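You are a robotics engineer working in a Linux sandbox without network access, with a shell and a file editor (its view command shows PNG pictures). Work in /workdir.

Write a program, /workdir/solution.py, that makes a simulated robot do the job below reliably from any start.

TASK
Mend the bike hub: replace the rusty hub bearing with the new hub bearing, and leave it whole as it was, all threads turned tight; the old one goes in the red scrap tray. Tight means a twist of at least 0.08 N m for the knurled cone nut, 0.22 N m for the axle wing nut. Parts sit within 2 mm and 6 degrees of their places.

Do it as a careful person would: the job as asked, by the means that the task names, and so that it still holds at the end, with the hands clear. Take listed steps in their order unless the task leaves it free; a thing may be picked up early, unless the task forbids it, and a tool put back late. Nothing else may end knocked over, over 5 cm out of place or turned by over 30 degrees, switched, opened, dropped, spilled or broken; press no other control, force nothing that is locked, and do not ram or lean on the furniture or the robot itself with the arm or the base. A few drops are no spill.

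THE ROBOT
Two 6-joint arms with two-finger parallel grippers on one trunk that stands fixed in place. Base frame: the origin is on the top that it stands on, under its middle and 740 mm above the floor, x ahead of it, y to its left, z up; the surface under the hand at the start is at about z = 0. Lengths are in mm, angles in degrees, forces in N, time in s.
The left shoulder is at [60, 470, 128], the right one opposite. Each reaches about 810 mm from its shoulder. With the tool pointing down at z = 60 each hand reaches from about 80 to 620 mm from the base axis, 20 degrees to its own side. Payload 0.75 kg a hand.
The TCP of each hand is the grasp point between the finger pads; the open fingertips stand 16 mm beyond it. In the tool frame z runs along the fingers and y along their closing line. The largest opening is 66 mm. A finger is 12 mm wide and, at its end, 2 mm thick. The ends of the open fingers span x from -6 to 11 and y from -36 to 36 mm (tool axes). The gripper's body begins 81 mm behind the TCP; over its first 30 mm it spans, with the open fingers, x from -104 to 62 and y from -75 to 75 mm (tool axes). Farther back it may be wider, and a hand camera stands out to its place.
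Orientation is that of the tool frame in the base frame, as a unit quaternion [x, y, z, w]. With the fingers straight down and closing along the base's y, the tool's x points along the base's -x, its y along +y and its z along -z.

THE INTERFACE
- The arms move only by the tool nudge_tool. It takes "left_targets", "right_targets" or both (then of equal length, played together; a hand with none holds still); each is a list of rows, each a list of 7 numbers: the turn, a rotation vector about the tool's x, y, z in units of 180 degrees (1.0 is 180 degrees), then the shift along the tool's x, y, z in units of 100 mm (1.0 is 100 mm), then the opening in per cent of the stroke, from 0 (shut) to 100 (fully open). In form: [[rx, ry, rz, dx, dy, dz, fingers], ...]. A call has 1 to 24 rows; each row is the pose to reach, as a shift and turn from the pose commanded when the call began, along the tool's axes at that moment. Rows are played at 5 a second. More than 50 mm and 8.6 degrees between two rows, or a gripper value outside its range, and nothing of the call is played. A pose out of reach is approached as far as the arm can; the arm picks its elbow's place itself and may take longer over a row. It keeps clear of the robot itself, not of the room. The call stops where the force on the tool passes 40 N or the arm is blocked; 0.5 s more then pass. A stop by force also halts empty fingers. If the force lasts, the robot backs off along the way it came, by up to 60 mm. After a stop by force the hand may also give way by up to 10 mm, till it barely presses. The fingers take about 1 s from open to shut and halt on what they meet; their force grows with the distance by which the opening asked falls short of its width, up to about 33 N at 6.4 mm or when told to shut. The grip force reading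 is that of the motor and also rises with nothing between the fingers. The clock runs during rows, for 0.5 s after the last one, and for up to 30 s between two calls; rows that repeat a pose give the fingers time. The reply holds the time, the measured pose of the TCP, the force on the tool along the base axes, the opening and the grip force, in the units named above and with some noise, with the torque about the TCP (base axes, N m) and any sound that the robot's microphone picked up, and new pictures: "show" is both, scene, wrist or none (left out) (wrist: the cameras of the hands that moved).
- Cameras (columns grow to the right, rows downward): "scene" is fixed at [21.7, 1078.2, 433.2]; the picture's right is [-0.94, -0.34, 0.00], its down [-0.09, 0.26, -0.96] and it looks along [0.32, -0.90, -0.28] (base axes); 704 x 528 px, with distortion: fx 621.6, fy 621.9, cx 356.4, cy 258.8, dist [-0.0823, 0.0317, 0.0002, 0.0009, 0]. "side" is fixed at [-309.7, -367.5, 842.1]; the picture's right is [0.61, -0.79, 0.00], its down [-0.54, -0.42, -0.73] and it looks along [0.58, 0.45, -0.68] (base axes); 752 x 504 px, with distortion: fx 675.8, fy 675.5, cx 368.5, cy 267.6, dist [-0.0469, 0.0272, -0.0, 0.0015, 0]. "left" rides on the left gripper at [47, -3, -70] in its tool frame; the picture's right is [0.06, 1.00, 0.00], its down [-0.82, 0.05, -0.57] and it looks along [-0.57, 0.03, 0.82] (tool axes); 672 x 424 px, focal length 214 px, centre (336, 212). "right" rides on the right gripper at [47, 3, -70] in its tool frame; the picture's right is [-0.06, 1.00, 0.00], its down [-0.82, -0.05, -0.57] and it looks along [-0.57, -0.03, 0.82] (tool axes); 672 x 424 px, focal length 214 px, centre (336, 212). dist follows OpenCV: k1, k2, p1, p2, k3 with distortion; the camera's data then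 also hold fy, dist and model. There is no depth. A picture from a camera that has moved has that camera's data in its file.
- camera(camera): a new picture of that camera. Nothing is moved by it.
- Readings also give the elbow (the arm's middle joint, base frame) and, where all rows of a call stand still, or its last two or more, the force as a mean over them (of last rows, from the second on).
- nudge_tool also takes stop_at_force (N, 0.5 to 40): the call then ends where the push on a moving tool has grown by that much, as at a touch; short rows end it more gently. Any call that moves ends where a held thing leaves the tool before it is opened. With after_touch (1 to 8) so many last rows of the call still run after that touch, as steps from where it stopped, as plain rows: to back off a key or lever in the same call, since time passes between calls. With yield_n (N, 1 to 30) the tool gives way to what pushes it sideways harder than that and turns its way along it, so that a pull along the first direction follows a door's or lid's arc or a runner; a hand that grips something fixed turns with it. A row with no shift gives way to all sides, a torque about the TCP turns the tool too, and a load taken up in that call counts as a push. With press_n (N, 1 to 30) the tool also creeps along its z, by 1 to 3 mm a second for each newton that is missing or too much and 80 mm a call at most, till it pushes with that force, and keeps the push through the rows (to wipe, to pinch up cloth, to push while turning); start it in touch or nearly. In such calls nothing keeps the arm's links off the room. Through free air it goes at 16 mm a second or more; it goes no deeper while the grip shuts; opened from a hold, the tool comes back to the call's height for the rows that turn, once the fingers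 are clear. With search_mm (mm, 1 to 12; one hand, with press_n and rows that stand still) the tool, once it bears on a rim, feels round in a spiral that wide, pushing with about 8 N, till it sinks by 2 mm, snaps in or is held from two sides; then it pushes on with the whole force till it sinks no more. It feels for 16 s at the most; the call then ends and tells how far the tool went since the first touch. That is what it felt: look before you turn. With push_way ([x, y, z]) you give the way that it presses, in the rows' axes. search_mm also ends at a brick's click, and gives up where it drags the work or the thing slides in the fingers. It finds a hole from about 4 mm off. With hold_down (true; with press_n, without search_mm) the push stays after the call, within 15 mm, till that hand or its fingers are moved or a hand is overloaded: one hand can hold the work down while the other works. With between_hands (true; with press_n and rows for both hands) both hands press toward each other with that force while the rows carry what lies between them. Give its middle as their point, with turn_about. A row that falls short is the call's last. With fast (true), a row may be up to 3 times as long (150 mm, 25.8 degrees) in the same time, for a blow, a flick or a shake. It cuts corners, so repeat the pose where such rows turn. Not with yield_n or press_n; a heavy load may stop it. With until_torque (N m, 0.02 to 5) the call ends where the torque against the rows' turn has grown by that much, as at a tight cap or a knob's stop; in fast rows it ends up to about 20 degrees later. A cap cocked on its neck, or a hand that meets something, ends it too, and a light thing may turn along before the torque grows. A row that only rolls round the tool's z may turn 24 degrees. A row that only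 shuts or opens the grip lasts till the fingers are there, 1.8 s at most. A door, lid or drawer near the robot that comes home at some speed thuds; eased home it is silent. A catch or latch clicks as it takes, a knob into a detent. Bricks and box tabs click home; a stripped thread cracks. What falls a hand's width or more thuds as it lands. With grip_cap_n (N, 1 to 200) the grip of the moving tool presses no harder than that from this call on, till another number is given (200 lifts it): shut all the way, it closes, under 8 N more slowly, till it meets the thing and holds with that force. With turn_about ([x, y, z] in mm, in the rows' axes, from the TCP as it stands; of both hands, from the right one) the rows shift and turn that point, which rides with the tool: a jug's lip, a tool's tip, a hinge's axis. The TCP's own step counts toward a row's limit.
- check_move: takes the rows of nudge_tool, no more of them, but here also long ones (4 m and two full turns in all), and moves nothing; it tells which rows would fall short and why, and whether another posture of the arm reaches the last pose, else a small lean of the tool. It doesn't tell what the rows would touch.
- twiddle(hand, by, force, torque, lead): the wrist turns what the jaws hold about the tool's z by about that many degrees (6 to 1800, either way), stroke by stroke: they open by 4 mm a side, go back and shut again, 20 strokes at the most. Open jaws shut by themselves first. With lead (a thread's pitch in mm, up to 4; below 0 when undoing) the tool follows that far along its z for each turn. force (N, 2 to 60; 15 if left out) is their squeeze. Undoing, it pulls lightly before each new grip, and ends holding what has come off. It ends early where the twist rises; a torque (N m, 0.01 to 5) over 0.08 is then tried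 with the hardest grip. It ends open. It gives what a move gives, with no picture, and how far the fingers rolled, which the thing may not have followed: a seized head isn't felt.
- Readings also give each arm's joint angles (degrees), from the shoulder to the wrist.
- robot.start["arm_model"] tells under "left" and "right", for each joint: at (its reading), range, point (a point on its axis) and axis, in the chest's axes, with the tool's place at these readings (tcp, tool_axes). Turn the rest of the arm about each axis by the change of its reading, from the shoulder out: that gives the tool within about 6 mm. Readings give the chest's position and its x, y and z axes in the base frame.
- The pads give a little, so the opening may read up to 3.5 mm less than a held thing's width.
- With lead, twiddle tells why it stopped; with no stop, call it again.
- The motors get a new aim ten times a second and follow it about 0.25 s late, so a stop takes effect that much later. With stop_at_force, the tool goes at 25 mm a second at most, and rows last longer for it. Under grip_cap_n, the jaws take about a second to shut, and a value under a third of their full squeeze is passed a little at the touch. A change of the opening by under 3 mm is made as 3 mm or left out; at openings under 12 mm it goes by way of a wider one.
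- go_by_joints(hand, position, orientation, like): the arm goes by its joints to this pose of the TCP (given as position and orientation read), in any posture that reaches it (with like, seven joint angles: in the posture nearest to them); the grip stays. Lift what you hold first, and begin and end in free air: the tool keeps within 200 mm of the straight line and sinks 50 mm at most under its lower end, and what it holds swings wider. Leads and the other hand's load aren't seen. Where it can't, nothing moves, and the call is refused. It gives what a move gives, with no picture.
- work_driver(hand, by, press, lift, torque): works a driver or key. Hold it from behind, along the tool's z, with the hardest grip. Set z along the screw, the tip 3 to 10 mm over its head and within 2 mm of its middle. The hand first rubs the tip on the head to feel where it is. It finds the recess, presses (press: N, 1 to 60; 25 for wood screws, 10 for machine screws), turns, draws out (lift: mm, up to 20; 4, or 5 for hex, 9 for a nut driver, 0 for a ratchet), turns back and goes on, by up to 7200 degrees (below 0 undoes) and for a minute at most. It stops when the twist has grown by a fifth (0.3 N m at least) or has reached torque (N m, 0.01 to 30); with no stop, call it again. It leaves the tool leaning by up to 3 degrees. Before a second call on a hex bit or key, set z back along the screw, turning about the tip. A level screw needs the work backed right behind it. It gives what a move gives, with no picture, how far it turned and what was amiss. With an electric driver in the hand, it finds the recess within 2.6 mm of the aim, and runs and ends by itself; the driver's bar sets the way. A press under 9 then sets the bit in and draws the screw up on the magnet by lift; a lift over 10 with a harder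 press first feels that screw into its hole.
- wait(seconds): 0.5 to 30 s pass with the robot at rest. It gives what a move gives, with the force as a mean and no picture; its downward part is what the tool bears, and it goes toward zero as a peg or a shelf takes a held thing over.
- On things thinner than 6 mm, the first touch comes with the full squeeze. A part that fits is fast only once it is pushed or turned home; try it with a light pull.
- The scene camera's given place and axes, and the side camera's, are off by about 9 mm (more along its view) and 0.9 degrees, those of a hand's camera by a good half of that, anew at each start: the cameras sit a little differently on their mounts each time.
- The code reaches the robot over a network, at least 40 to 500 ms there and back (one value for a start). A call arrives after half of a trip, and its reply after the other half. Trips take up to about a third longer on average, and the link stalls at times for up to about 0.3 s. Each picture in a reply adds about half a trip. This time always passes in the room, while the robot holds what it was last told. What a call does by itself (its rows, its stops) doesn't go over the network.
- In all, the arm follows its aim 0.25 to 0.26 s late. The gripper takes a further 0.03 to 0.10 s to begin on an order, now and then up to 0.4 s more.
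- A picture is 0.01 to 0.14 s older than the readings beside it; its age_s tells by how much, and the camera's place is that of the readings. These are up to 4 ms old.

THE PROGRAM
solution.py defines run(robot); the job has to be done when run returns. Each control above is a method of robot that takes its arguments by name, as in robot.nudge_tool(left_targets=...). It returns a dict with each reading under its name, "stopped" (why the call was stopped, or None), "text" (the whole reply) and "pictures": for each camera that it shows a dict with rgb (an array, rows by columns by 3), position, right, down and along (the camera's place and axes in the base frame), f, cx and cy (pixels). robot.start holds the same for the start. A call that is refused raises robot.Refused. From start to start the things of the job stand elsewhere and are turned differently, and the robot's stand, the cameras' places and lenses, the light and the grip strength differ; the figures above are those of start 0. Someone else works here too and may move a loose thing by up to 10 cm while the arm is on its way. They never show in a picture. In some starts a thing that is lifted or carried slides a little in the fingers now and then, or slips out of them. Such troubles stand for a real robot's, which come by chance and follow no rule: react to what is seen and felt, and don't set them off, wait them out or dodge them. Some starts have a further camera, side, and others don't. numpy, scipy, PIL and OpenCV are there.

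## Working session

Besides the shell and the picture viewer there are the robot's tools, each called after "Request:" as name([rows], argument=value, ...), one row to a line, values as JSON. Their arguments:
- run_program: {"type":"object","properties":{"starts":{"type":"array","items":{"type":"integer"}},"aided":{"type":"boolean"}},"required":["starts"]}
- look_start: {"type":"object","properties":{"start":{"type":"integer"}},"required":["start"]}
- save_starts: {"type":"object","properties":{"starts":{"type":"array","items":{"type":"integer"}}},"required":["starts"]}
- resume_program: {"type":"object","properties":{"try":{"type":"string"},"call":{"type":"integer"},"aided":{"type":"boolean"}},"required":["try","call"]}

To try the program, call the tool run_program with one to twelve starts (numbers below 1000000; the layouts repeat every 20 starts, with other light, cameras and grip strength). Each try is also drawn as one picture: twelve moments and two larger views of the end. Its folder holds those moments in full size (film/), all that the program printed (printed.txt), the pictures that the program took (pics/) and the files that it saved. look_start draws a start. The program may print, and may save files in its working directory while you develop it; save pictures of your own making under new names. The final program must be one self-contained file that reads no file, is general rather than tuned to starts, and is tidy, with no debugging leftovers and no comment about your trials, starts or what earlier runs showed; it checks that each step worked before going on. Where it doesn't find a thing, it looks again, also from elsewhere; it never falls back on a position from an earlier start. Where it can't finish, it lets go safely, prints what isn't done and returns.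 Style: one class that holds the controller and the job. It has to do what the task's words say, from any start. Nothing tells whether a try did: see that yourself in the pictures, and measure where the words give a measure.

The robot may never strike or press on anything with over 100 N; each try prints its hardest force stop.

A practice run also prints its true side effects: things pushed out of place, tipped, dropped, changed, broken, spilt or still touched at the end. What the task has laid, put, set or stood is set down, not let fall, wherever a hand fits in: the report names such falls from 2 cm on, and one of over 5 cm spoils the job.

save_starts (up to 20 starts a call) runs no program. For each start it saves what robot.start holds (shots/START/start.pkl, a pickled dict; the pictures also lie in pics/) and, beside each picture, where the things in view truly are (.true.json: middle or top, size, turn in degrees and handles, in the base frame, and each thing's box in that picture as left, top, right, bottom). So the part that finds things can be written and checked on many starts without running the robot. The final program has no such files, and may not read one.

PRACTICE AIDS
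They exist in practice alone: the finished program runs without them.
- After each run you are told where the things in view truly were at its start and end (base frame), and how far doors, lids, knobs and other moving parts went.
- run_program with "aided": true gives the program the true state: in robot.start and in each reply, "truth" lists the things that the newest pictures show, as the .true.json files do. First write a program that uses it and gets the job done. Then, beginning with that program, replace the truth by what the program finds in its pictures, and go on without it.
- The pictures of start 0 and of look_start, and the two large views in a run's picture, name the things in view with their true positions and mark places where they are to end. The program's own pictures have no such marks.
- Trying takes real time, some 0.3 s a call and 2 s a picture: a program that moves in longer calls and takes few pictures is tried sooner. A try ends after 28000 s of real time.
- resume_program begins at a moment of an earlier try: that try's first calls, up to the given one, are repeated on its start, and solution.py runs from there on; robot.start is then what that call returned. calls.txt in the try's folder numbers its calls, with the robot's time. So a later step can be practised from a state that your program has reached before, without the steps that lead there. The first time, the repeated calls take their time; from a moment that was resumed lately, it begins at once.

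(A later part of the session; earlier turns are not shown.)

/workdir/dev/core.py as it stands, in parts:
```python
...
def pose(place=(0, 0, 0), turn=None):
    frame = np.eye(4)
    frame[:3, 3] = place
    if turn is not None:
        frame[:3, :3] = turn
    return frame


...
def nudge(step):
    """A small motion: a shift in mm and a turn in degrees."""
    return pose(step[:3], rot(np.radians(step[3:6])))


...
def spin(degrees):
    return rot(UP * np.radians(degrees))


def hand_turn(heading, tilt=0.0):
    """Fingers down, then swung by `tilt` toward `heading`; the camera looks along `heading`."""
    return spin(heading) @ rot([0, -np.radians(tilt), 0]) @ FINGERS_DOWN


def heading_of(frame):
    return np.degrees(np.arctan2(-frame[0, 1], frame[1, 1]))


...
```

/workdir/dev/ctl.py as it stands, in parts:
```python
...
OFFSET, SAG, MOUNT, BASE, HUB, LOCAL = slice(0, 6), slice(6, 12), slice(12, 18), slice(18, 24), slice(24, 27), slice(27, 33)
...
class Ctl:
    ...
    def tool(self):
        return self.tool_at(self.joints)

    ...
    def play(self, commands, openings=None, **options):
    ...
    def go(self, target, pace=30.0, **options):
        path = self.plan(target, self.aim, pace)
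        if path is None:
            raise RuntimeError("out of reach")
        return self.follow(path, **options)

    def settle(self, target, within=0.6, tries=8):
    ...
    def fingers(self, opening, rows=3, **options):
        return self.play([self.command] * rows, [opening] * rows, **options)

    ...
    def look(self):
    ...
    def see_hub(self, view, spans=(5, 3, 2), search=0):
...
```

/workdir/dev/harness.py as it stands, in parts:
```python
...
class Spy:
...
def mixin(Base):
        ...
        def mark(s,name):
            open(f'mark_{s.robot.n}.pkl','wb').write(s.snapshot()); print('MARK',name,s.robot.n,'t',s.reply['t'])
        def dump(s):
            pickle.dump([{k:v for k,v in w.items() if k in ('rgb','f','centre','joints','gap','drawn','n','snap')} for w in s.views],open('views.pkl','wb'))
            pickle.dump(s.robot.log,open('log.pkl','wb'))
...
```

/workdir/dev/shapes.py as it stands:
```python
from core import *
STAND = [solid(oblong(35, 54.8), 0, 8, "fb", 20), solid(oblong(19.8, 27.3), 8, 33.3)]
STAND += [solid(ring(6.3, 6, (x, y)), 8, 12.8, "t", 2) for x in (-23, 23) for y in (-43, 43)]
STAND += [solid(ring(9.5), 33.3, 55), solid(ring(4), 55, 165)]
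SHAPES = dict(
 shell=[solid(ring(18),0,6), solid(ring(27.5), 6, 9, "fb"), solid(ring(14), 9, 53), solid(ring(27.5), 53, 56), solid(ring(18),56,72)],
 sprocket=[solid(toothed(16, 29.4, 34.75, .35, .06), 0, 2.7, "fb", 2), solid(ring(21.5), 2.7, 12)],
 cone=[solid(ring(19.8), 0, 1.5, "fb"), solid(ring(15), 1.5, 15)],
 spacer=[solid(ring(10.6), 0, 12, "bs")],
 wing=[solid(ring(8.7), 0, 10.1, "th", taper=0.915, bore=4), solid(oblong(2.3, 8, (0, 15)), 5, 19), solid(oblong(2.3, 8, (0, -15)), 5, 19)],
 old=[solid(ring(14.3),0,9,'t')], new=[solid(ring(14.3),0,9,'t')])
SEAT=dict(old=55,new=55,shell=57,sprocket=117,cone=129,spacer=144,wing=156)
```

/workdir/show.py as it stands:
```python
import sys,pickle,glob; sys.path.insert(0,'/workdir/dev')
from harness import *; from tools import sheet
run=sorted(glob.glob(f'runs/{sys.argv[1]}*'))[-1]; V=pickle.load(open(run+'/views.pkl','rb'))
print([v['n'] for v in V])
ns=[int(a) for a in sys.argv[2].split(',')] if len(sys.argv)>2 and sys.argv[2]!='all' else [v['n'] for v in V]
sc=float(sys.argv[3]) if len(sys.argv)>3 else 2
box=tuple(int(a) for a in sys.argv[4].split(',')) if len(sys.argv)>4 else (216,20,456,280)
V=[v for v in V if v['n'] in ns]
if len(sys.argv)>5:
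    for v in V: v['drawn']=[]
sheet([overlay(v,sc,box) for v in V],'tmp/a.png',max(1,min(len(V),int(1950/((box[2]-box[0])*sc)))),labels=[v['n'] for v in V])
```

View /workdir/tmp/a.png

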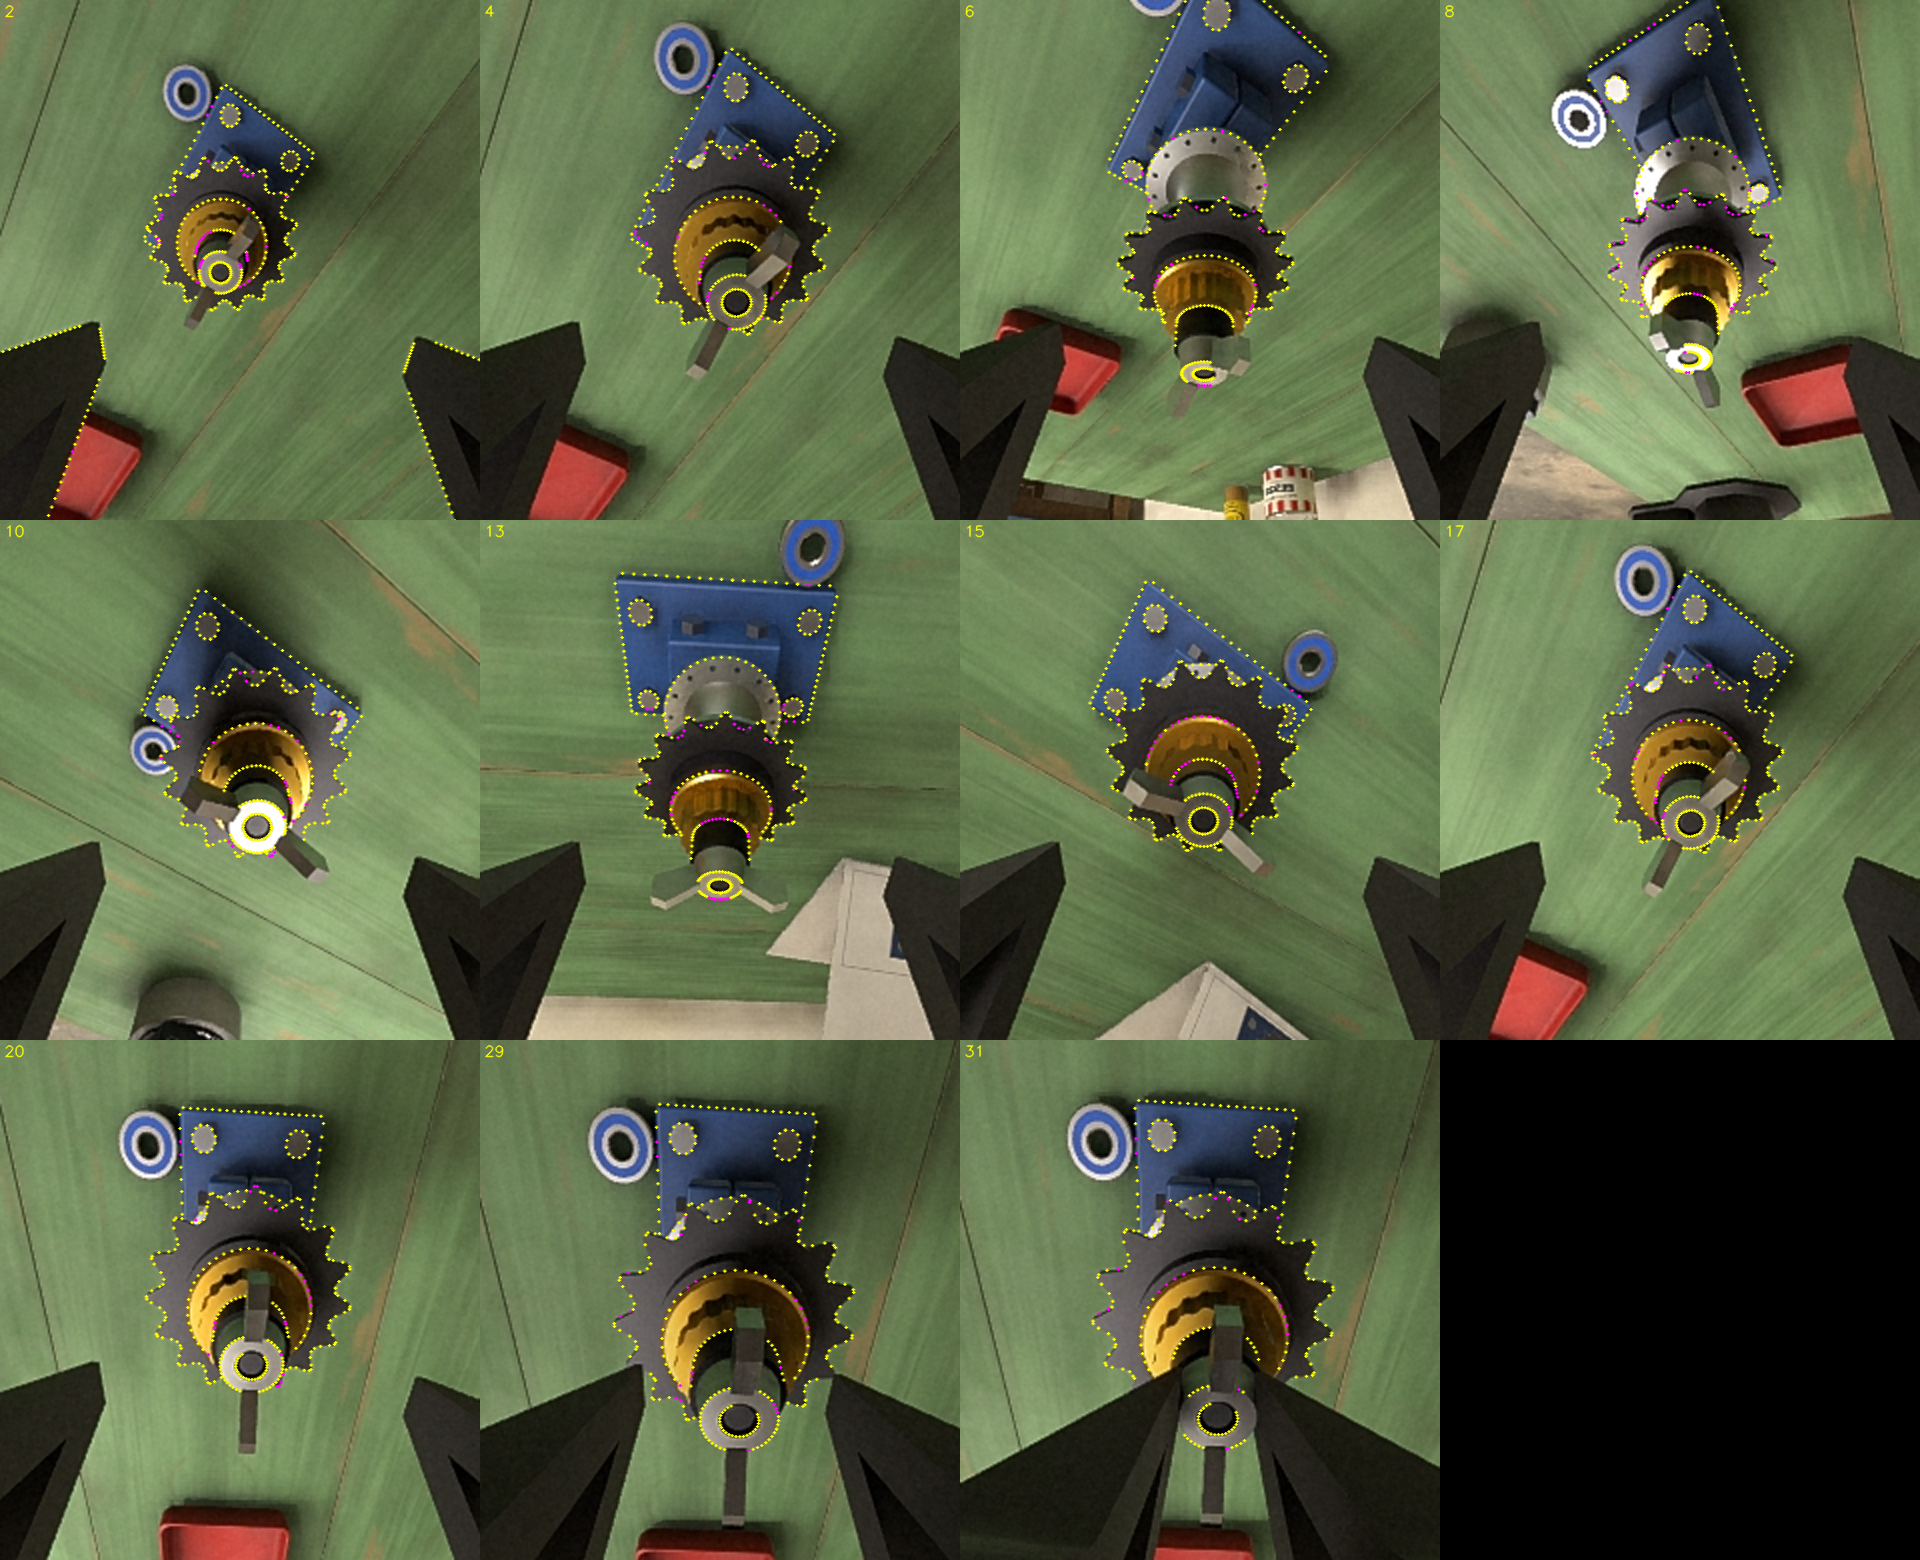

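View /workdir/start0/pics/000_side.png

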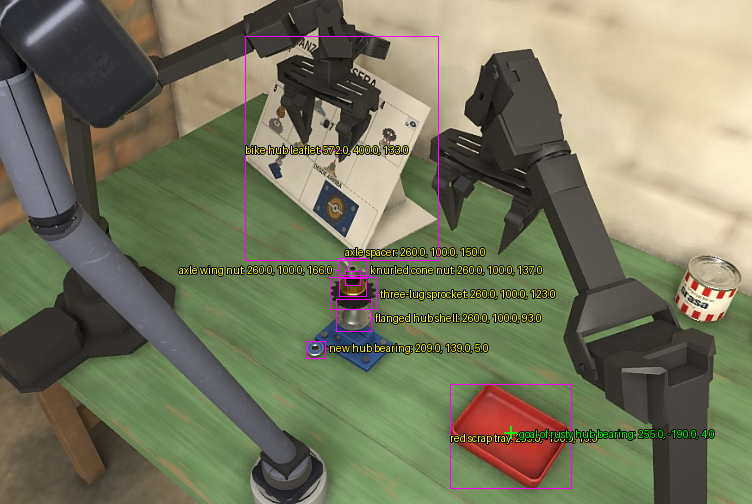

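```bash
cd /workdir; tail -5 runs/004_start0/trace.txt; tail -5 runs/004_start0/calls.txt; python3 -c "
import pickle
s=pickle.load(open('shots/0/start.pkl','rb'))
print(s['arm_model']['left']['range']); print(s['text'][-1500:])
"; cat runs/004_start0/printed.txt | tail -30
```

```text
27 nudge_tool t=51.0 {'left_targets': 5} p=[254.4, 92.4, 172.6] F=[1.6, -3.1, -2.2] M=[0.1, -0.03, -0.02] gap=40.0,0.1 q=[62.5, 11.9, 0.0, 85.2, 0.6, 80.9, -27.1] []
28 nudge_tool t=52.7 {'left_targets': 5} p=[254.6, 91.1, 173.8] F=[1.8, -3.9, -1.9] M=[-0.06, 0.04, -0.01] gap=40.0,0.0 q=[62.5, 11.9, 0.0, 85.0, 0.8, 80.8, -27.1] []
29 nudge_tool t=53.6 {'left_targets': 1, 'show': 'wrist'} p=[254.7, 91.2, 174.0] F=[1.8, -3.3, -2.1] M=[-0.1, 0.03, 0.0] gap=40.0,0.0 q=[62.5, 11.8, 0.0, 85.0, 0.8, 80.8, -27.1] []
30 nudge_tool t=56.1 {'left_targets': 6} p=[255.0, 90.7, 174.1] F=[5.1, -9.5, 0.8] M=[0.3, 0.04, -0.01] gap=15.6,33.5 q=[62.4, 11.8, 0.0, 85.1, 0.9, 80.5, -27.2] []
31 nudge_tool t=57.0 {'left_targets': 1, 'show': 'wrist'} p=[255.0, 90.7, 174.1] F=[4.4, -9.6, 0.4] M=[0.28, 0.12, 0.01] gap=15.6,32.4 q=[62.4, 11.8, 0.0, 85.1, 0.9, 80.5, -27.2] []
27 51.0 s nudge_tool
28 52.7 s nudge_tool
29 53.6 s nudge_tool
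30 56.1 s nudge_tool
31 57.0 s nudge_tool
[[-175.0, 175.0], [-104.0, 70.0], [0.0, 0.0], [2.0, 178.0], [-175.0, 175.0], [-105.0, 126.0], [-175.0, 175.0]]
t: 0.0
left_position: [305.0, 179.1, 324.8]
left_orientation: [0.002, 1.0, 0.005, -0.004]
left_wrist_force: [0.3, 0.5, 0.8]
left_moment: [0.04, 0.0, 0.05]
left_finger_gap: 66.0
left_gripper_force: 0.1
left_joint angles: [49.9, 8.6, 0.0, 60.1, 0.1, 112.1, 49.6]
left_elbow: [126.9, 390.9, 416.2]
right_position: [276.2, -83.9, 324.5]
right_orientation: [-0.002, 1.0, -0.007, -0.004]
right_wrist_force: [0.9, 0.5, -1.1]
right_moment: [-0.02, 0.05, 0.0]
right_finger_gap: 66.0
right_gripper_force: 0.0
right_joint angles: [60.8, 27.1, 0.0, 31.6, 0.0, 122.2, 60.5]
right_elbow: [152.1, -304.9, 368.1]
chest position: [0.1, 0.1, 128.0]
chest axes: [[1.0, -0.0002, 0.0], [0.0002, 1.0, 0.0], [0.0, 0.0, 1.0]]
True (array([ 0.51, -0.46, -0.36,  0.12, -0.04, -0.34]), np.float64(0.99), 100)
True (array([ 1.  , -5.62,  0.09, -2.33, -0.59,  0.24]), np.float64(0.8859649122807017), 342)
miss [ 0.18  0.38  0.33 -0.16 -0.33  0.37] [-0.42 -0.83 -4.51]
True (array([-0.11,  1.05, -0.22,  0.01, -0.07,  0.13]), np.float64(0.9076923076923077), 325)
miss [ 0.17  0.15  0.01 -0.53  0.13  0.44] [ 0.32  0.41 -1.16]
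True (array([ 0.61, -0.27,  1.04, -0.24, -0.  ,  0.25]), np.float64(0.9069069069069069), 333)
miss [-0.08  0.16  0.05 -0.08  0.23  0.1 ] [ 0.12  0.99 -1.49]
True (array([ 1.15, -0.71,  0.4 , -0.26, -0.15,  0.31]), np.float64(0.8425925925925926), 324)
miss [ 0.03  0.11  0.07 -0.29  0.38 -0.05] [ 0.07  1.61 -1.19]
True (array([-0.2 ,  0.51,  0.36,  0.08, -0.1 ,  0.01]), np.float64(0.9151515151515152), 330)
miss [ 0.35  0.1   0.44 -0.51  0.19  0.6 ] [-1.04  1.46 -2.47]
True (array([-0.71, -0.  , -0.56,  0.04, -0.1 ,  0.07]), np.float64(0.8759894459102903), 379)
miss [ 0.1  -0.21  0.42 -0.29  0.2   0.04] [-0.89  2.29 -0.7 ]
True (array([ 0.05,  0.02, -0.19, -0.09,  0.06,  0.03]), np.float64(0.8926380368098159), 326)
miss [ 0.   -0.16  0.19 -0.08 -0.04  0.16] [-0.14  0.79  0.2 ]
True (array([-0.  , -0.3 ,  0.22, -0.01,  0.  , -0.01]), np.float64(0.911042944785276), 326)
[  0.24  -0.25  -0.    -1.03   2.41  -0.11   0.     0.02  -0.01   0.19   0.4   -0.    -2.84  -6.67   3.54   0.09  -0.43   0.34   0.    -0.     0.04   0.04   0.23  -0.   253.41  99.78   0.05  -0.08   0.16  -0.12   0.01
  -0.01   0.  ] [1.15 0.62 1.08 0.18 0.34 0.29 0.01 0.07 0.26 0.45 0.53 0.01 0.23 0.15 0.18 0.09 0.12 0.09 0.1  0.1  2.28 0.24 0.21 0.01 7.52 4.37 1.17 0.36 0.37 0.47 0.1  0.1  0.12]
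MARK calibrated 17 t 33.0
True 1 [ 0.4   0.19 -0.04] [ 0.    0.05 -0.06  0.06  0.01 -0.01]
True (array([-0.23, -0.2 , -0.05,  0.  , -0.01, -0.02]), np.float64(0.9235668789808917), 314)
True 6 [-0.24 -0.19 -0.49] [-0.06 -0.56 -0.09  0.26 -0.15 -0.11]
True (array([ 0.21,  0.38, -0.05,  0.06, -0.02,  0.03]), np.float64(0.9124579124579124), 297)
MARK around wing 29 t 53.6
True (array([ 0.05, -0.07,  0.05, -0.01, -0.01, -0.  ]), np.float64(0.9206349206349206), 252)
MARK gripped wing 31 t 57.0
```

```bash
cd /workdir; echo /workdir/runs/004_start0/mark_31.pkl > resume.txt
cat > solution.py <<'E'
import sys; sys.path.insert(0,'/workdir/dev')
from ctl import *; from harness import *
def tr(c,word):
    for t in c.reply.get('truth',[]):
        if word in t['name']: print('   truth',t)
def roll(c,angle,rise=0,step=22.5,**kw):
    n=int(np.ceil(abs(angle)/step)); base=c.command
    c.play([base@nudge([0,0,-rise*k/n,0,0,-angle*k/n]) for k in range(1,n+1)],**kw)
    if not c.reply['stopped']: c.aim=c.aim+[0,0,0,0,0,angle]
def run(robot):
    c=mixin(Ctl)(robot)
    try:
        print(robot.start.get('truth'))
        for k in range(6):
            roll(c,5); print(c.reply['left_moment'],c.joints[5],c.gap)
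        roll(c,150); print(c.reply['left_moment'],c.joints[5],c.gap,c.tool[:3,3]); v=c.look(); tr(c,'wing')
        for k in range(4):
            c.fingers(66,5); v=c.look(); tr(c,'wing')
            roll(c,-180); c.fingers(0,5); print('grip',c.gap,c.reply['left_wrist_force'],c.tool[:3,3])
            roll(c,180);print(c.reply['left_moment'],c.joints[5],c.gap,c.tool[:3,3],c.reply['left_wrist_force']); v=c.look(); tr(c,'wing')
            c.mark('stroke')
    finally: c.dump()
E
```

```text
(no output)
```

Request:
resume_program(try="004_start0", call=31, aided=true)

```text
start 0: the program ran to its end; ended at 112 s after 32 calls; force stops 0; side effects: bh wing is still touched; picture: runs/005_start0/film.png
truly, at the start (base frame, mm): new hub bearing middle [209.0, 139.0, 5.0], turned 115.0 degrees; flanged hub shell middle [260.0, 100.0, 93.0], turned -90.0 degrees; three-lug sprocket middle [260.0, 100.0, 123.0], turned -90.0 degrees; axle spacer middle [260.0, 100.0, 150.0], turned -90.0 degrees; knurled cone nut middle [260.0, 100.0, 137.0], turned -90.0 degrees; axle wing nut middle [260.0, 100.0, 166.0], turned -90.0 degrees; scrap top [255.0, -190.0, 4.0], turned -90.0 degrees; red scrap tray middle [255.0, -190.0, 13.0], turned -90.0 degrees; bike hub leaflet middle [572.0, 400.0, 133.0], turned -104.0 degrees
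truly, at the end (base frame, mm): new hub bearing middle [209.0, 139.0, 5.0], turned 115.0 degrees; flanged hub shell middle [260.0, 100.0, 93.0], turned -90.0 degrees; three-lug sprocket middle [260.0, 100.0, 123.0], turned -90.0 degrees; axle spacer middle [260.0, 100.0, 150.0], turned -90.0 degrees; knurled cone nut middle [260.0, 100.0, 137.0], turned -90.0 degrees; axle wing nut middle [260.0, 100.0, 169.0], turned 89.0 degrees; scrap top [255.0, -190.0, 4.0], turned -90.0 degrees; red scrap tray middle [255.0, -190.0, 13.0], turned -90.0 degrees; bike hub leaflet middle [572.0, 400.0, 133.0], turned -104.0 degrees
foot_top_z': [0.0, 25.0]}, {'name': 'bike hub leaflet', 'centre': [572.0, 400.0, 133.0], 'size': [420.0, 193.0, 265.0], 'yaw': -104.0, 'tilt': 0, 'foot_top_z': [0.0, 265.0]}]
[-0.14, 0.02, -0.13] -23.299997532408554 15.6
[-0.2, -0.01, -0.09] -17.899998904660894 15.6
[-0.08, 0.03, -0.07] -12.899998859351681 15.6
[-0.15, 0.03, -0.09] -7.799998634945246 15.6
[-0.19, -0.02, -0.07] -2.799996793155005 15.6
[-0.14, 0.01, -0.05] 2.3000006078698667 15.6
[-0.07, -0.01, -0.03] 152.10000539286776 15.6 [253.21 100.63 174.95]
   truth {'name': 'axle wing nut', 'centre': [260.0, 100.0, 166.0], 'size': [46.0, 17.0, 19.0], 'yaw': 88.0, 'tilt': 0, 'foot_top_z': [157.0, 176.0]}
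   truth {'name': 'axle wing nut', 'centre': [260.0, 100.0, 166.0], 'size': [46.0, 17.0, 19.0], 'yaw': 88.0, 'tilt': 0, 'foot_top_z': [157.0, 176.0]}
grip 15.2 [-1.3, 2.5, -0.5] [253.39 100.25 175.94]
[0.17, 0.22, -0.02] 152.5000048893968 15.2 [253.23  99.32 176.5 ] [1.8, -3.7, 0.1]
   truth {'name': 'axle wing nut', 'centre': [260.0, 100.0, 167.0], 'size': [46.0, 17.0, 19.0], 'yaw': -91.0, 'tilt': 0, 'foot_top_z': [158.0, 177.0]}
MARK stroke 45 t 76.9
   truth {'name': 'axle wing nut', 'centre': [260.0, 100.0, 167.0], 'size': [46.0, 17.0, 19.0], 'yaw': -91.0, 'tilt': 0, 'foot_top_z': [158.0, 177.0]}
grip 15.2 [0.8, -1.3, -0.1] [253.45  99.77 176.75]
[0.09, 0.06, -0.06] 152.20000671969902 15.2 [253.36 100.01 177.29] [3.3, -4.5, 2.4]
   truth {'name': 'axle wing nut', 'centre': [260.0, 100.0, 168.0], 'size': [46.0, 17.0, 19.0], 'yaw': 89.0, 'tilt': 0, 'foot_top_z': [158.0, 177.0]}
MARK stroke 51 t 88.3
   truth {'name': 'axle wing nut', 'centre': [260.0, 100.0, 168.0], 'size': [46.0, 17.0, 19.0], 'yaw': 89.0, 'tilt': 0, 'foot_top_z': [158.0, 177.0]}
grip 15.0 [-0.6, 0.2, -0.2] [253.36  99.78 177.76]
[0.28, 0.23, -0.02] 152.29999497352958 14.8 [253.45 100.21 178.09] [4.0, -5.7, 6.9]
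   truth {'name': 'axle wing nut', 'centre': [260.0, 100.0, 168.0], 'size': [46.0, 17.0, 19.0], 'yaw': -91.0, 'tilt': 0, 'foot_top_z': [159.0, 178.0]}
MARK stroke 57 t 99.8
   truth {'name': 'axle wing nut', 'centre': [260.0, 100.0, 168.0], 'size': [46.0, 17.0, 19.0], 'yaw': -91.0, 'tilt': 0, 'foot_top_z': [159.0, 178.0]}
grip 15.0 [0.0, 0.3, -0.1] [253.28  99.34 178.25]
[0.21, -0.05, -0.08] 152.10000829310312 15.0 [253.32 100.46 179.1 ] [-1.8, 3.2, 1.7]
   truth {'name': 'axle wing nut', 'centre': [260.0, 100.0, 169.0], 'size': [46.0, 17.0, 19.0], 'yaw': 89.0, 'tilt': 0, 'foot_top_z': [159.0, 178.0]}
MARK stroke 63 t 111.8
```

```bash
cd /workdir; echo /workdir/runs/005_start0/mark_63.pkl > resume.txt
cat > solution.py <<'E'
import sys; sys.path.insert(0,'/workdir/dev')
from ctl import *; from harness import *
def tr(c,word):
    for t in c.reply.get('truth',[]):
        if word in t['name']: print('   truth',t['centre'],t['yaw'],t['tilt'],t['foot_top_z'])
def roll(c,angle,rise=0,step=22.5,**kw):
    n=int(np.ceil(abs(angle)/step)); base=c.command
    c.play([base@nudge([0,0,-rise*k/n,0,0,-angle*k/n]) for k in range(1,n+1)],**kw)
    if not c.reply['stopped']: c.aim=c.aim+[0,0,0,0,0,angle]
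def run(robot):
    c=mixin(Ctl)(robot)
    try:
        c.command=c.command@nudge([0,0,-3.1,0,0,0])
        for k in range(14):
            c.fingers(66,1)
            roll(c,-180); c.fingers(0,1); print('grip',c.gap,c.reply['left_wrist_force'],c.tool[:3,3])
            roll(c,180,0.625);print(c.reply['left_moment'],c.joints[5],c.gap,c.tool[:3,3],c.reply['left_wrist_force']); z0=c.tool[2,3]
            base=c.command
            c.play([base@nudge([0,0,-d,0,0,0]) for d in (3,6,8,8)]); print('  pull',c.tool[2,3]-z0,c.reply['left_wrist_force'],c.gap,c.reply['stopped'])
            if c.tool[2,3]-z0>3.5: break
            c.play([base]*2); print('  back',c.tool[2,3]-z0)
            if k%2: v=c.look(); tr(c,'wing')
            c.mark('stroke')
        v=c.look(); tr(c,'wing'); c.mark('free')
    finally: c.dump()
E
```

```text
(no output)
```

Request:
resume_program(try="005_start0", call=63, aided=true)

```text
start 0: the program ran to its end; ended at 210 s after 58 calls; force stops 0; side effects: bh wing is still touched; picture: runs/006_start0/film.png
truly, at the start (base frame, mm): new hub bearing middle [209.0, 139.0, 5.0], turned 115.0 degrees; flanged hub shell middle [260.0, 100.0, 93.0], turned -90.0 degrees; three-lug sprocket middle [260.0, 100.0, 123.0], turned -90.0 degrees; axle spacer middle [260.0, 100.0, 150.0], turned -90.0 degrees; knurled cone nut middle [260.0, 100.0, 137.0], turned -90.0 degrees; axle wing nut middle [260.0, 100.0, 166.0], turned -90.0 degrees; scrap top [255.0, -190.0, 4.0], turned -90.0 degrees; red scrap tray middle [255.0, -190.0, 13.0], turned -90.0 degrees; bike hub leaflet middle [572.0, 400.0, 133.0], turned -104.0 degrees
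truly, at the end (base frame, mm): new hub bearing middle [209.0, 139.0, 5.0], turned 115.0 degrees; flanged hub shell middle [260.0, 100.0, 93.0], turned -90.0 degrees; three-lug sprocket middle [260.0, 100.0, 123.0], turned -90.0 degrees; axle spacer middle [260.0, 100.0, 150.0], turned -90.0 degrees; knurled cone nut middle [260.0, 100.0, 137.0], turned -90.0 degrees; axle wing nut middle [259.0, 101.0, 177.0], turned -90.0 degrees; scrap top [255.0, -190.0, 4.0], turned -90.0 degrees; red scrap tray middle [255.0, -190.0, 13.0], turned -90.0 degrees; bike hub leaflet middle [572.0, 400.0, 133.0], turned -104.0 degrees
resumed at 63 111.8 111.8
grip 15.0 [-3.2, 5.3, -1.0] [253.49  99.83 178.86]
[0.24, -0.08, -0.05] 151.99999980720438 14.8 [253.38 100.13 179.5 ] [0.0, -0.1, 3.2]
  pull 1.6822425286794385 [-3.6, 8.2, -13.1] 14.6 None
  back 1.6827317640352533
MARK stroke 69 t 122.4
grip 15.0 [0.6, -1.1, 2.8] [253.29  99.03 179.85]
[-0.15, -0.27, -0.02] 151.89999990846763 15.0 [253.41 101.2  180.53] [-2.6, 7.0, -1.6]
  pull 1.4282991062421502 [-4.3, 7.7, -14.0] 14.6 None
  back 1.426561904678863
   truth [260.0, 100.0, 170.0] 89.0 0 [161.0, 180.0]
MARK stroke 76 t 133.9
grip 14.6 [-1.9, 4.8, 0.4] [253.41  99.88 181.52]
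[0.06, -0.12, -0.06] 152.09999467590805 14.6 [253.24 100.26 182.1 ] [1.6, -4.0, 5.3]
  pull 0.729697453342169 [-5.5, 10.0, -13.3] 14.4 None
  back 0.7301067533653054
MARK stroke 82 t 144.2
grip 15.0 [2.2, -5.1, 6.3] [253.19 100.01 180.95]
[-0.17, -0.24, -0.03] 152.199998008498 14.8 [253.32  99.99 181.23] [-2.5, 3.1, -0.5]
  pull 2.9928650715492893 [-4.1, 8.1, -13.3] 14.2 None
  back 2.9404073327375784
   truth [260.0, 100.0, 171.0] 90.0 0 [162.0, 181.0]
MARK stroke 89 t 155.6
grip 15.0 [1.2, -2.6, 4.2] [253.02  99.09 182.05]
[-0.05, -0.25, -0.05] 152.10000600441177 14.8 [253.32 100.86 182.5 ] [-0.2, 0.6, 5.3]
  pull 2.2834159551533446 [-2.4, 5.9, -10.8] 14.4 None
  back 2.1926865555110737
MARK stroke 95 t 166.2
grip 14.6 [1.2, -2.3, 2.2] [253.22  99.87 182.94]
[-0.1, -0.3, -0.04] 151.89999908456576 14.6 [253.31 100.12 183.53] [-1.2, 2.2, 1.8]
  pull 1.5841898205893301 [-4.8, 8.4, -12.5] 14.4 None
  back 1.5468150336345161
   truth [260.0, 100.0, 173.0] 89.0 0 [163.0, 182.0]
MARK stroke 102 t 177.7
grip 14.8 [1.3, -2.1, 2.9] [253.2   99.7  183.21]
[-0.24, -0.12, -0.06] 152.10000689553604 14.8 [253.26 100.45 183.86] [-1.7, 3.6, -0.6]
  pull 2.3053644876922306 [-3.2, 6.9, -13.7] 14.2 None
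  back 2.3061662354930377
MARK stroke 108 t 188.3
grip 14.6 [-1.9, 3.6, 0.2] [253.42  99.8  184.03]
[-0.22, -0.26, 0.02] 152.10000302111789 14.6 [253.58  99.9  184.14] [0.3, -2.1, 2.4]
  pull 3.4554447284354524 [-3.2, 6.3, -6.0] 14.6 None
  back 2.3487737011879233
   truth [260.0, 100.0, 174.0] 90.0 2 [164.0, 184.0]
MARK stroke 115 t 199.7
grip 14.6 [2.1, -4.2, 2.3] [253.19  99.31 184.44]
[-0.19, -0.21, 0.0] 152.20000266783924 14.6 [253.56 100.32 184.48] [-1.8, 4.2, 0.8]
  pull 3.7402921352870635 [-3.5, 7.5, -6.2] 14.6 None
   truth [259.0, 101.0, 177.0] -90.0 0 [168.0, 187.0]
MARK free 121 t 210.0
```

```bash
cd /workdir; echo /workdir/runs/006_start0/mark_121.pkl > resume.txt
cat > dev/exp.py <<'E'
from ctl import *; from harness import *
def tr(c,*words):
    for t in c.reply.get('truth',[]):
        if any(w in t['name'] for w in words): print('   truth',t['name'],t['centre'],t['size'],t['yaw'],t['tilt'],t.get('foot_top_z'))
def roll(c,angle,rise=0,step=22.5,**kw):
    n=int(np.ceil(abs(angle)/step)); base=c.command
    c.play([base@nudge([0,0,-rise*k/n,0,0,-angle*k/n]) for k in range(1,n+1)],**kw)
    if not c.reply['stopped']: c.aim=c.aim+[0,0,0,0,0,angle]
def at(c,xy,z,h,tilt=0): return pose([xy[0],xy[1],z],hand_turn(h,tilt))
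def hubxy(c): return c.state[HUB][:2].copy()
def goto(c,xy,z,h,tilt=0,settle=False,pace=30):
    T=at(c,xy,z,h,tilt); c.go(T,pace)
    if settle:
        n=c.robot.n; ok=c.settle(T); print('  settle',ok,c.robot.n-n,c.tool[:3,3]-T[:3,3])
def park(c,xy,z,h,high=250):
    goto(c,c.tool[:2,3],high,heading_of(c.tool)); c.look()
    goto(c,(c.tool[:2,3]+xy)/2,high,(heading_of(c.tool)+h)/2); goto(c,xy,high,h); c.look()
    goto(c,xy,z+15,h,settle=True); c.look()
    goto(c,xy,z-0.5,h,settle=True,pace=4); print('  force',c.reply['left_wrist_force']); c.look(); c.fingers(66,1); c.held=None; c.look()
    goto(c,xy,z+45,h); c.look(); 
E
cat > solution.py <<'E'
import sys; sys.path.insert(0,'/workdir/dev')
from exp import *
def run(robot):
    c=mixin(Ctl)(robot)
    try:
        c.aim=c.joints.copy(); c.stack.remove('wing')
        goto(c,c.tool[:2,3],215,90,pace=10); v=c.look(); 
        park(c,np.array([350,180.]),18.5,-30); tr(c,'wing')
        goto(c,[350,180],230,-60)
        goto(c,hubxy(c),215,-60); v=c.look(); print(c.see_hub(v),c.debug)
        goto(c,hubxy(c)+spin(-60)[:2,0]*-55,200,-60,25); v=c.look(); print(c.see_hub(v),c.debug)
        goto(c,hubxy(c),200,-60); c.fingers(40,1); goto(c,hubxy(c),162.5,-60,settle=True,pace=6); v=c.look(); print(c.see_hub(v),c.debug)
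        c.mark('around spacer')
        c.fingers(0,1); print('gap',c.gap); c.look(); c.stack.remove('spacer')
        goto(c,hubxy(c),205,-60,pace=5); c.look()
        park(c,np.array([300,230.]),18.5,-30); tr(c,'spacer')
        goto(c,[300,230],230,-60)
        goto(c,hubxy(c),215,-60); v=c.look(); print(c.see_hub(v),c.debug)
        goto(c,hubxy(c)+spin(-60)[:2,0]*-55,200,-60,25); v=c.look(); print(c.see_hub(v),c.debug)
        goto(c,hubxy(c),200,-60); c.fingers(50,1); goto(c,hubxy(c),150,-60,settle=True,pace=6); v=c.look(); print(c.see_hub(v),c.debug)
        c.mark('around cone')
    finally: c.dump()
E
```

```text
(no output)
```

Request:
resume_program(try="006_start0", call=121, aided=true)

```text
start 0: the program ran to its end; ended at 363 s after 92 calls; force stops 0; side effects: none; picture: runs/007_start0/film.png
truly, at the start (base frame, mm): new hub bearing middle [209.0, 139.0, 5.0], turned 115.0 degrees; flanged hub shell middle [260.0, 100.0, 93.0], turned -90.0 degrees; three-lug sprocket middle [260.0, 100.0, 123.0], turned -90.0 degrees; axle spacer middle [260.0, 100.0, 150.0], turned -90.0 degrees; knurled cone nut middle [260.0, 100.0, 137.0], turned -90.0 degrees; axle wing nut middle [260.0, 100.0, 166.0], turned -90.0 degrees; scrap top [255.0, -190.0, 4.0], turned -90.0 degrees; red scrap tray middle [255.0, -190.0, 13.0], turned -90.0 degrees; bike hub leaflet middle [572.0, 400.0, 133.0], turned -104.0 degrees
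truly, at the end (base frame, mm): new hub bearing middle [209.0, 139.0, 5.0], turned 115.0 degrees; flanged hub shell middle [260.0, 100.0, 93.0], turned -90.0 degrees; three-lug sprocket middle [260.0, 100.0, 123.0], turned -90.0 degrees; axle spacer middle [308.0, 228.0, 6.0], turned -60.0 degrees; knurled cone nut middle [260.0, 100.0, 137.0], turned -90.0 degrees; axle wing nut middle [358.0, 177.0, 10.0], turned 150.0 degrees; scrap top [255.0, -190.0, 4.0], turned -90.0 degrees; red scrap tray middle [255.0, -190.0, 13.0], turned -90.0 degrees; bike hub leaflet middle [572.0, 400.0, 133.0], turned -104.0 degrees
resumed at 121 210.0 210.0
  settle False 8 [ 0.04 -0.57  0.25]
  settle False 8 [ 1.18 -2.18  2.81]
  force [7.8, -8.0, 15.5]
   truth axle wing nut [358.0, 177.0, 10.0] [46.0, 17.0, 19.0] 150.0 0 [0.0, 19.0]
True (array([ 0.08,  0.3 , -0.24,  0.06,  0.02, -0.  ]), np.float64(0.9191176470588235), 272)
True (array([ 0.62, -0.15, -0.01, -0.1 , -0.08,  0.02]), np.float64(0.8625429553264605), 291)
  settle False 8 [-1.06  1.41 -2.72]
True (array([-0.22,  0.08,  0.09,  0.04, -0.03, -0.01]), np.float64(0.9559471365638766), 227)
MARK around spacer 169 t 291.4
gap 20.4
  settle True 3 [ 0.23 -0.29 -0.34]
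  settle True 7 [ 0.27 -0.49  0.12]
  force [0.5, -1.2, -3.7]
   truth axle spacer [308.0, 228.0, 6.0] [21.0, 21.0, 12.0] -60.0 0 [0.0, 12.0]
True (array([ 0.09, -0.23,  0.07,  0.03, -0.  , -0.02]), np.float64(0.8928571428571429), 252)
True (array([ 0.24,  0.56, -0.29,  0.  ,  0.  ,  0.03]), np.float64(0.8695652173913043), 253)
  settle False 8 [0.28 0.47 0.22]
True (array([ 0.18, -0.02,  0.03,  0.02, -0.03, -0.04]), np.float64(0.9271844660194175), 206)
MARK around cone 213 t 362.5
```

```bash
cd /workdir; python3 show.py 007 all 1.6 216,40,456,300
```

```text
[123, 125, 128, 138, 148, 150, 152, 155, 157, 169, 171, 173, 175, 178, 183, 192, 194, 196, 199, 201, 213]
```

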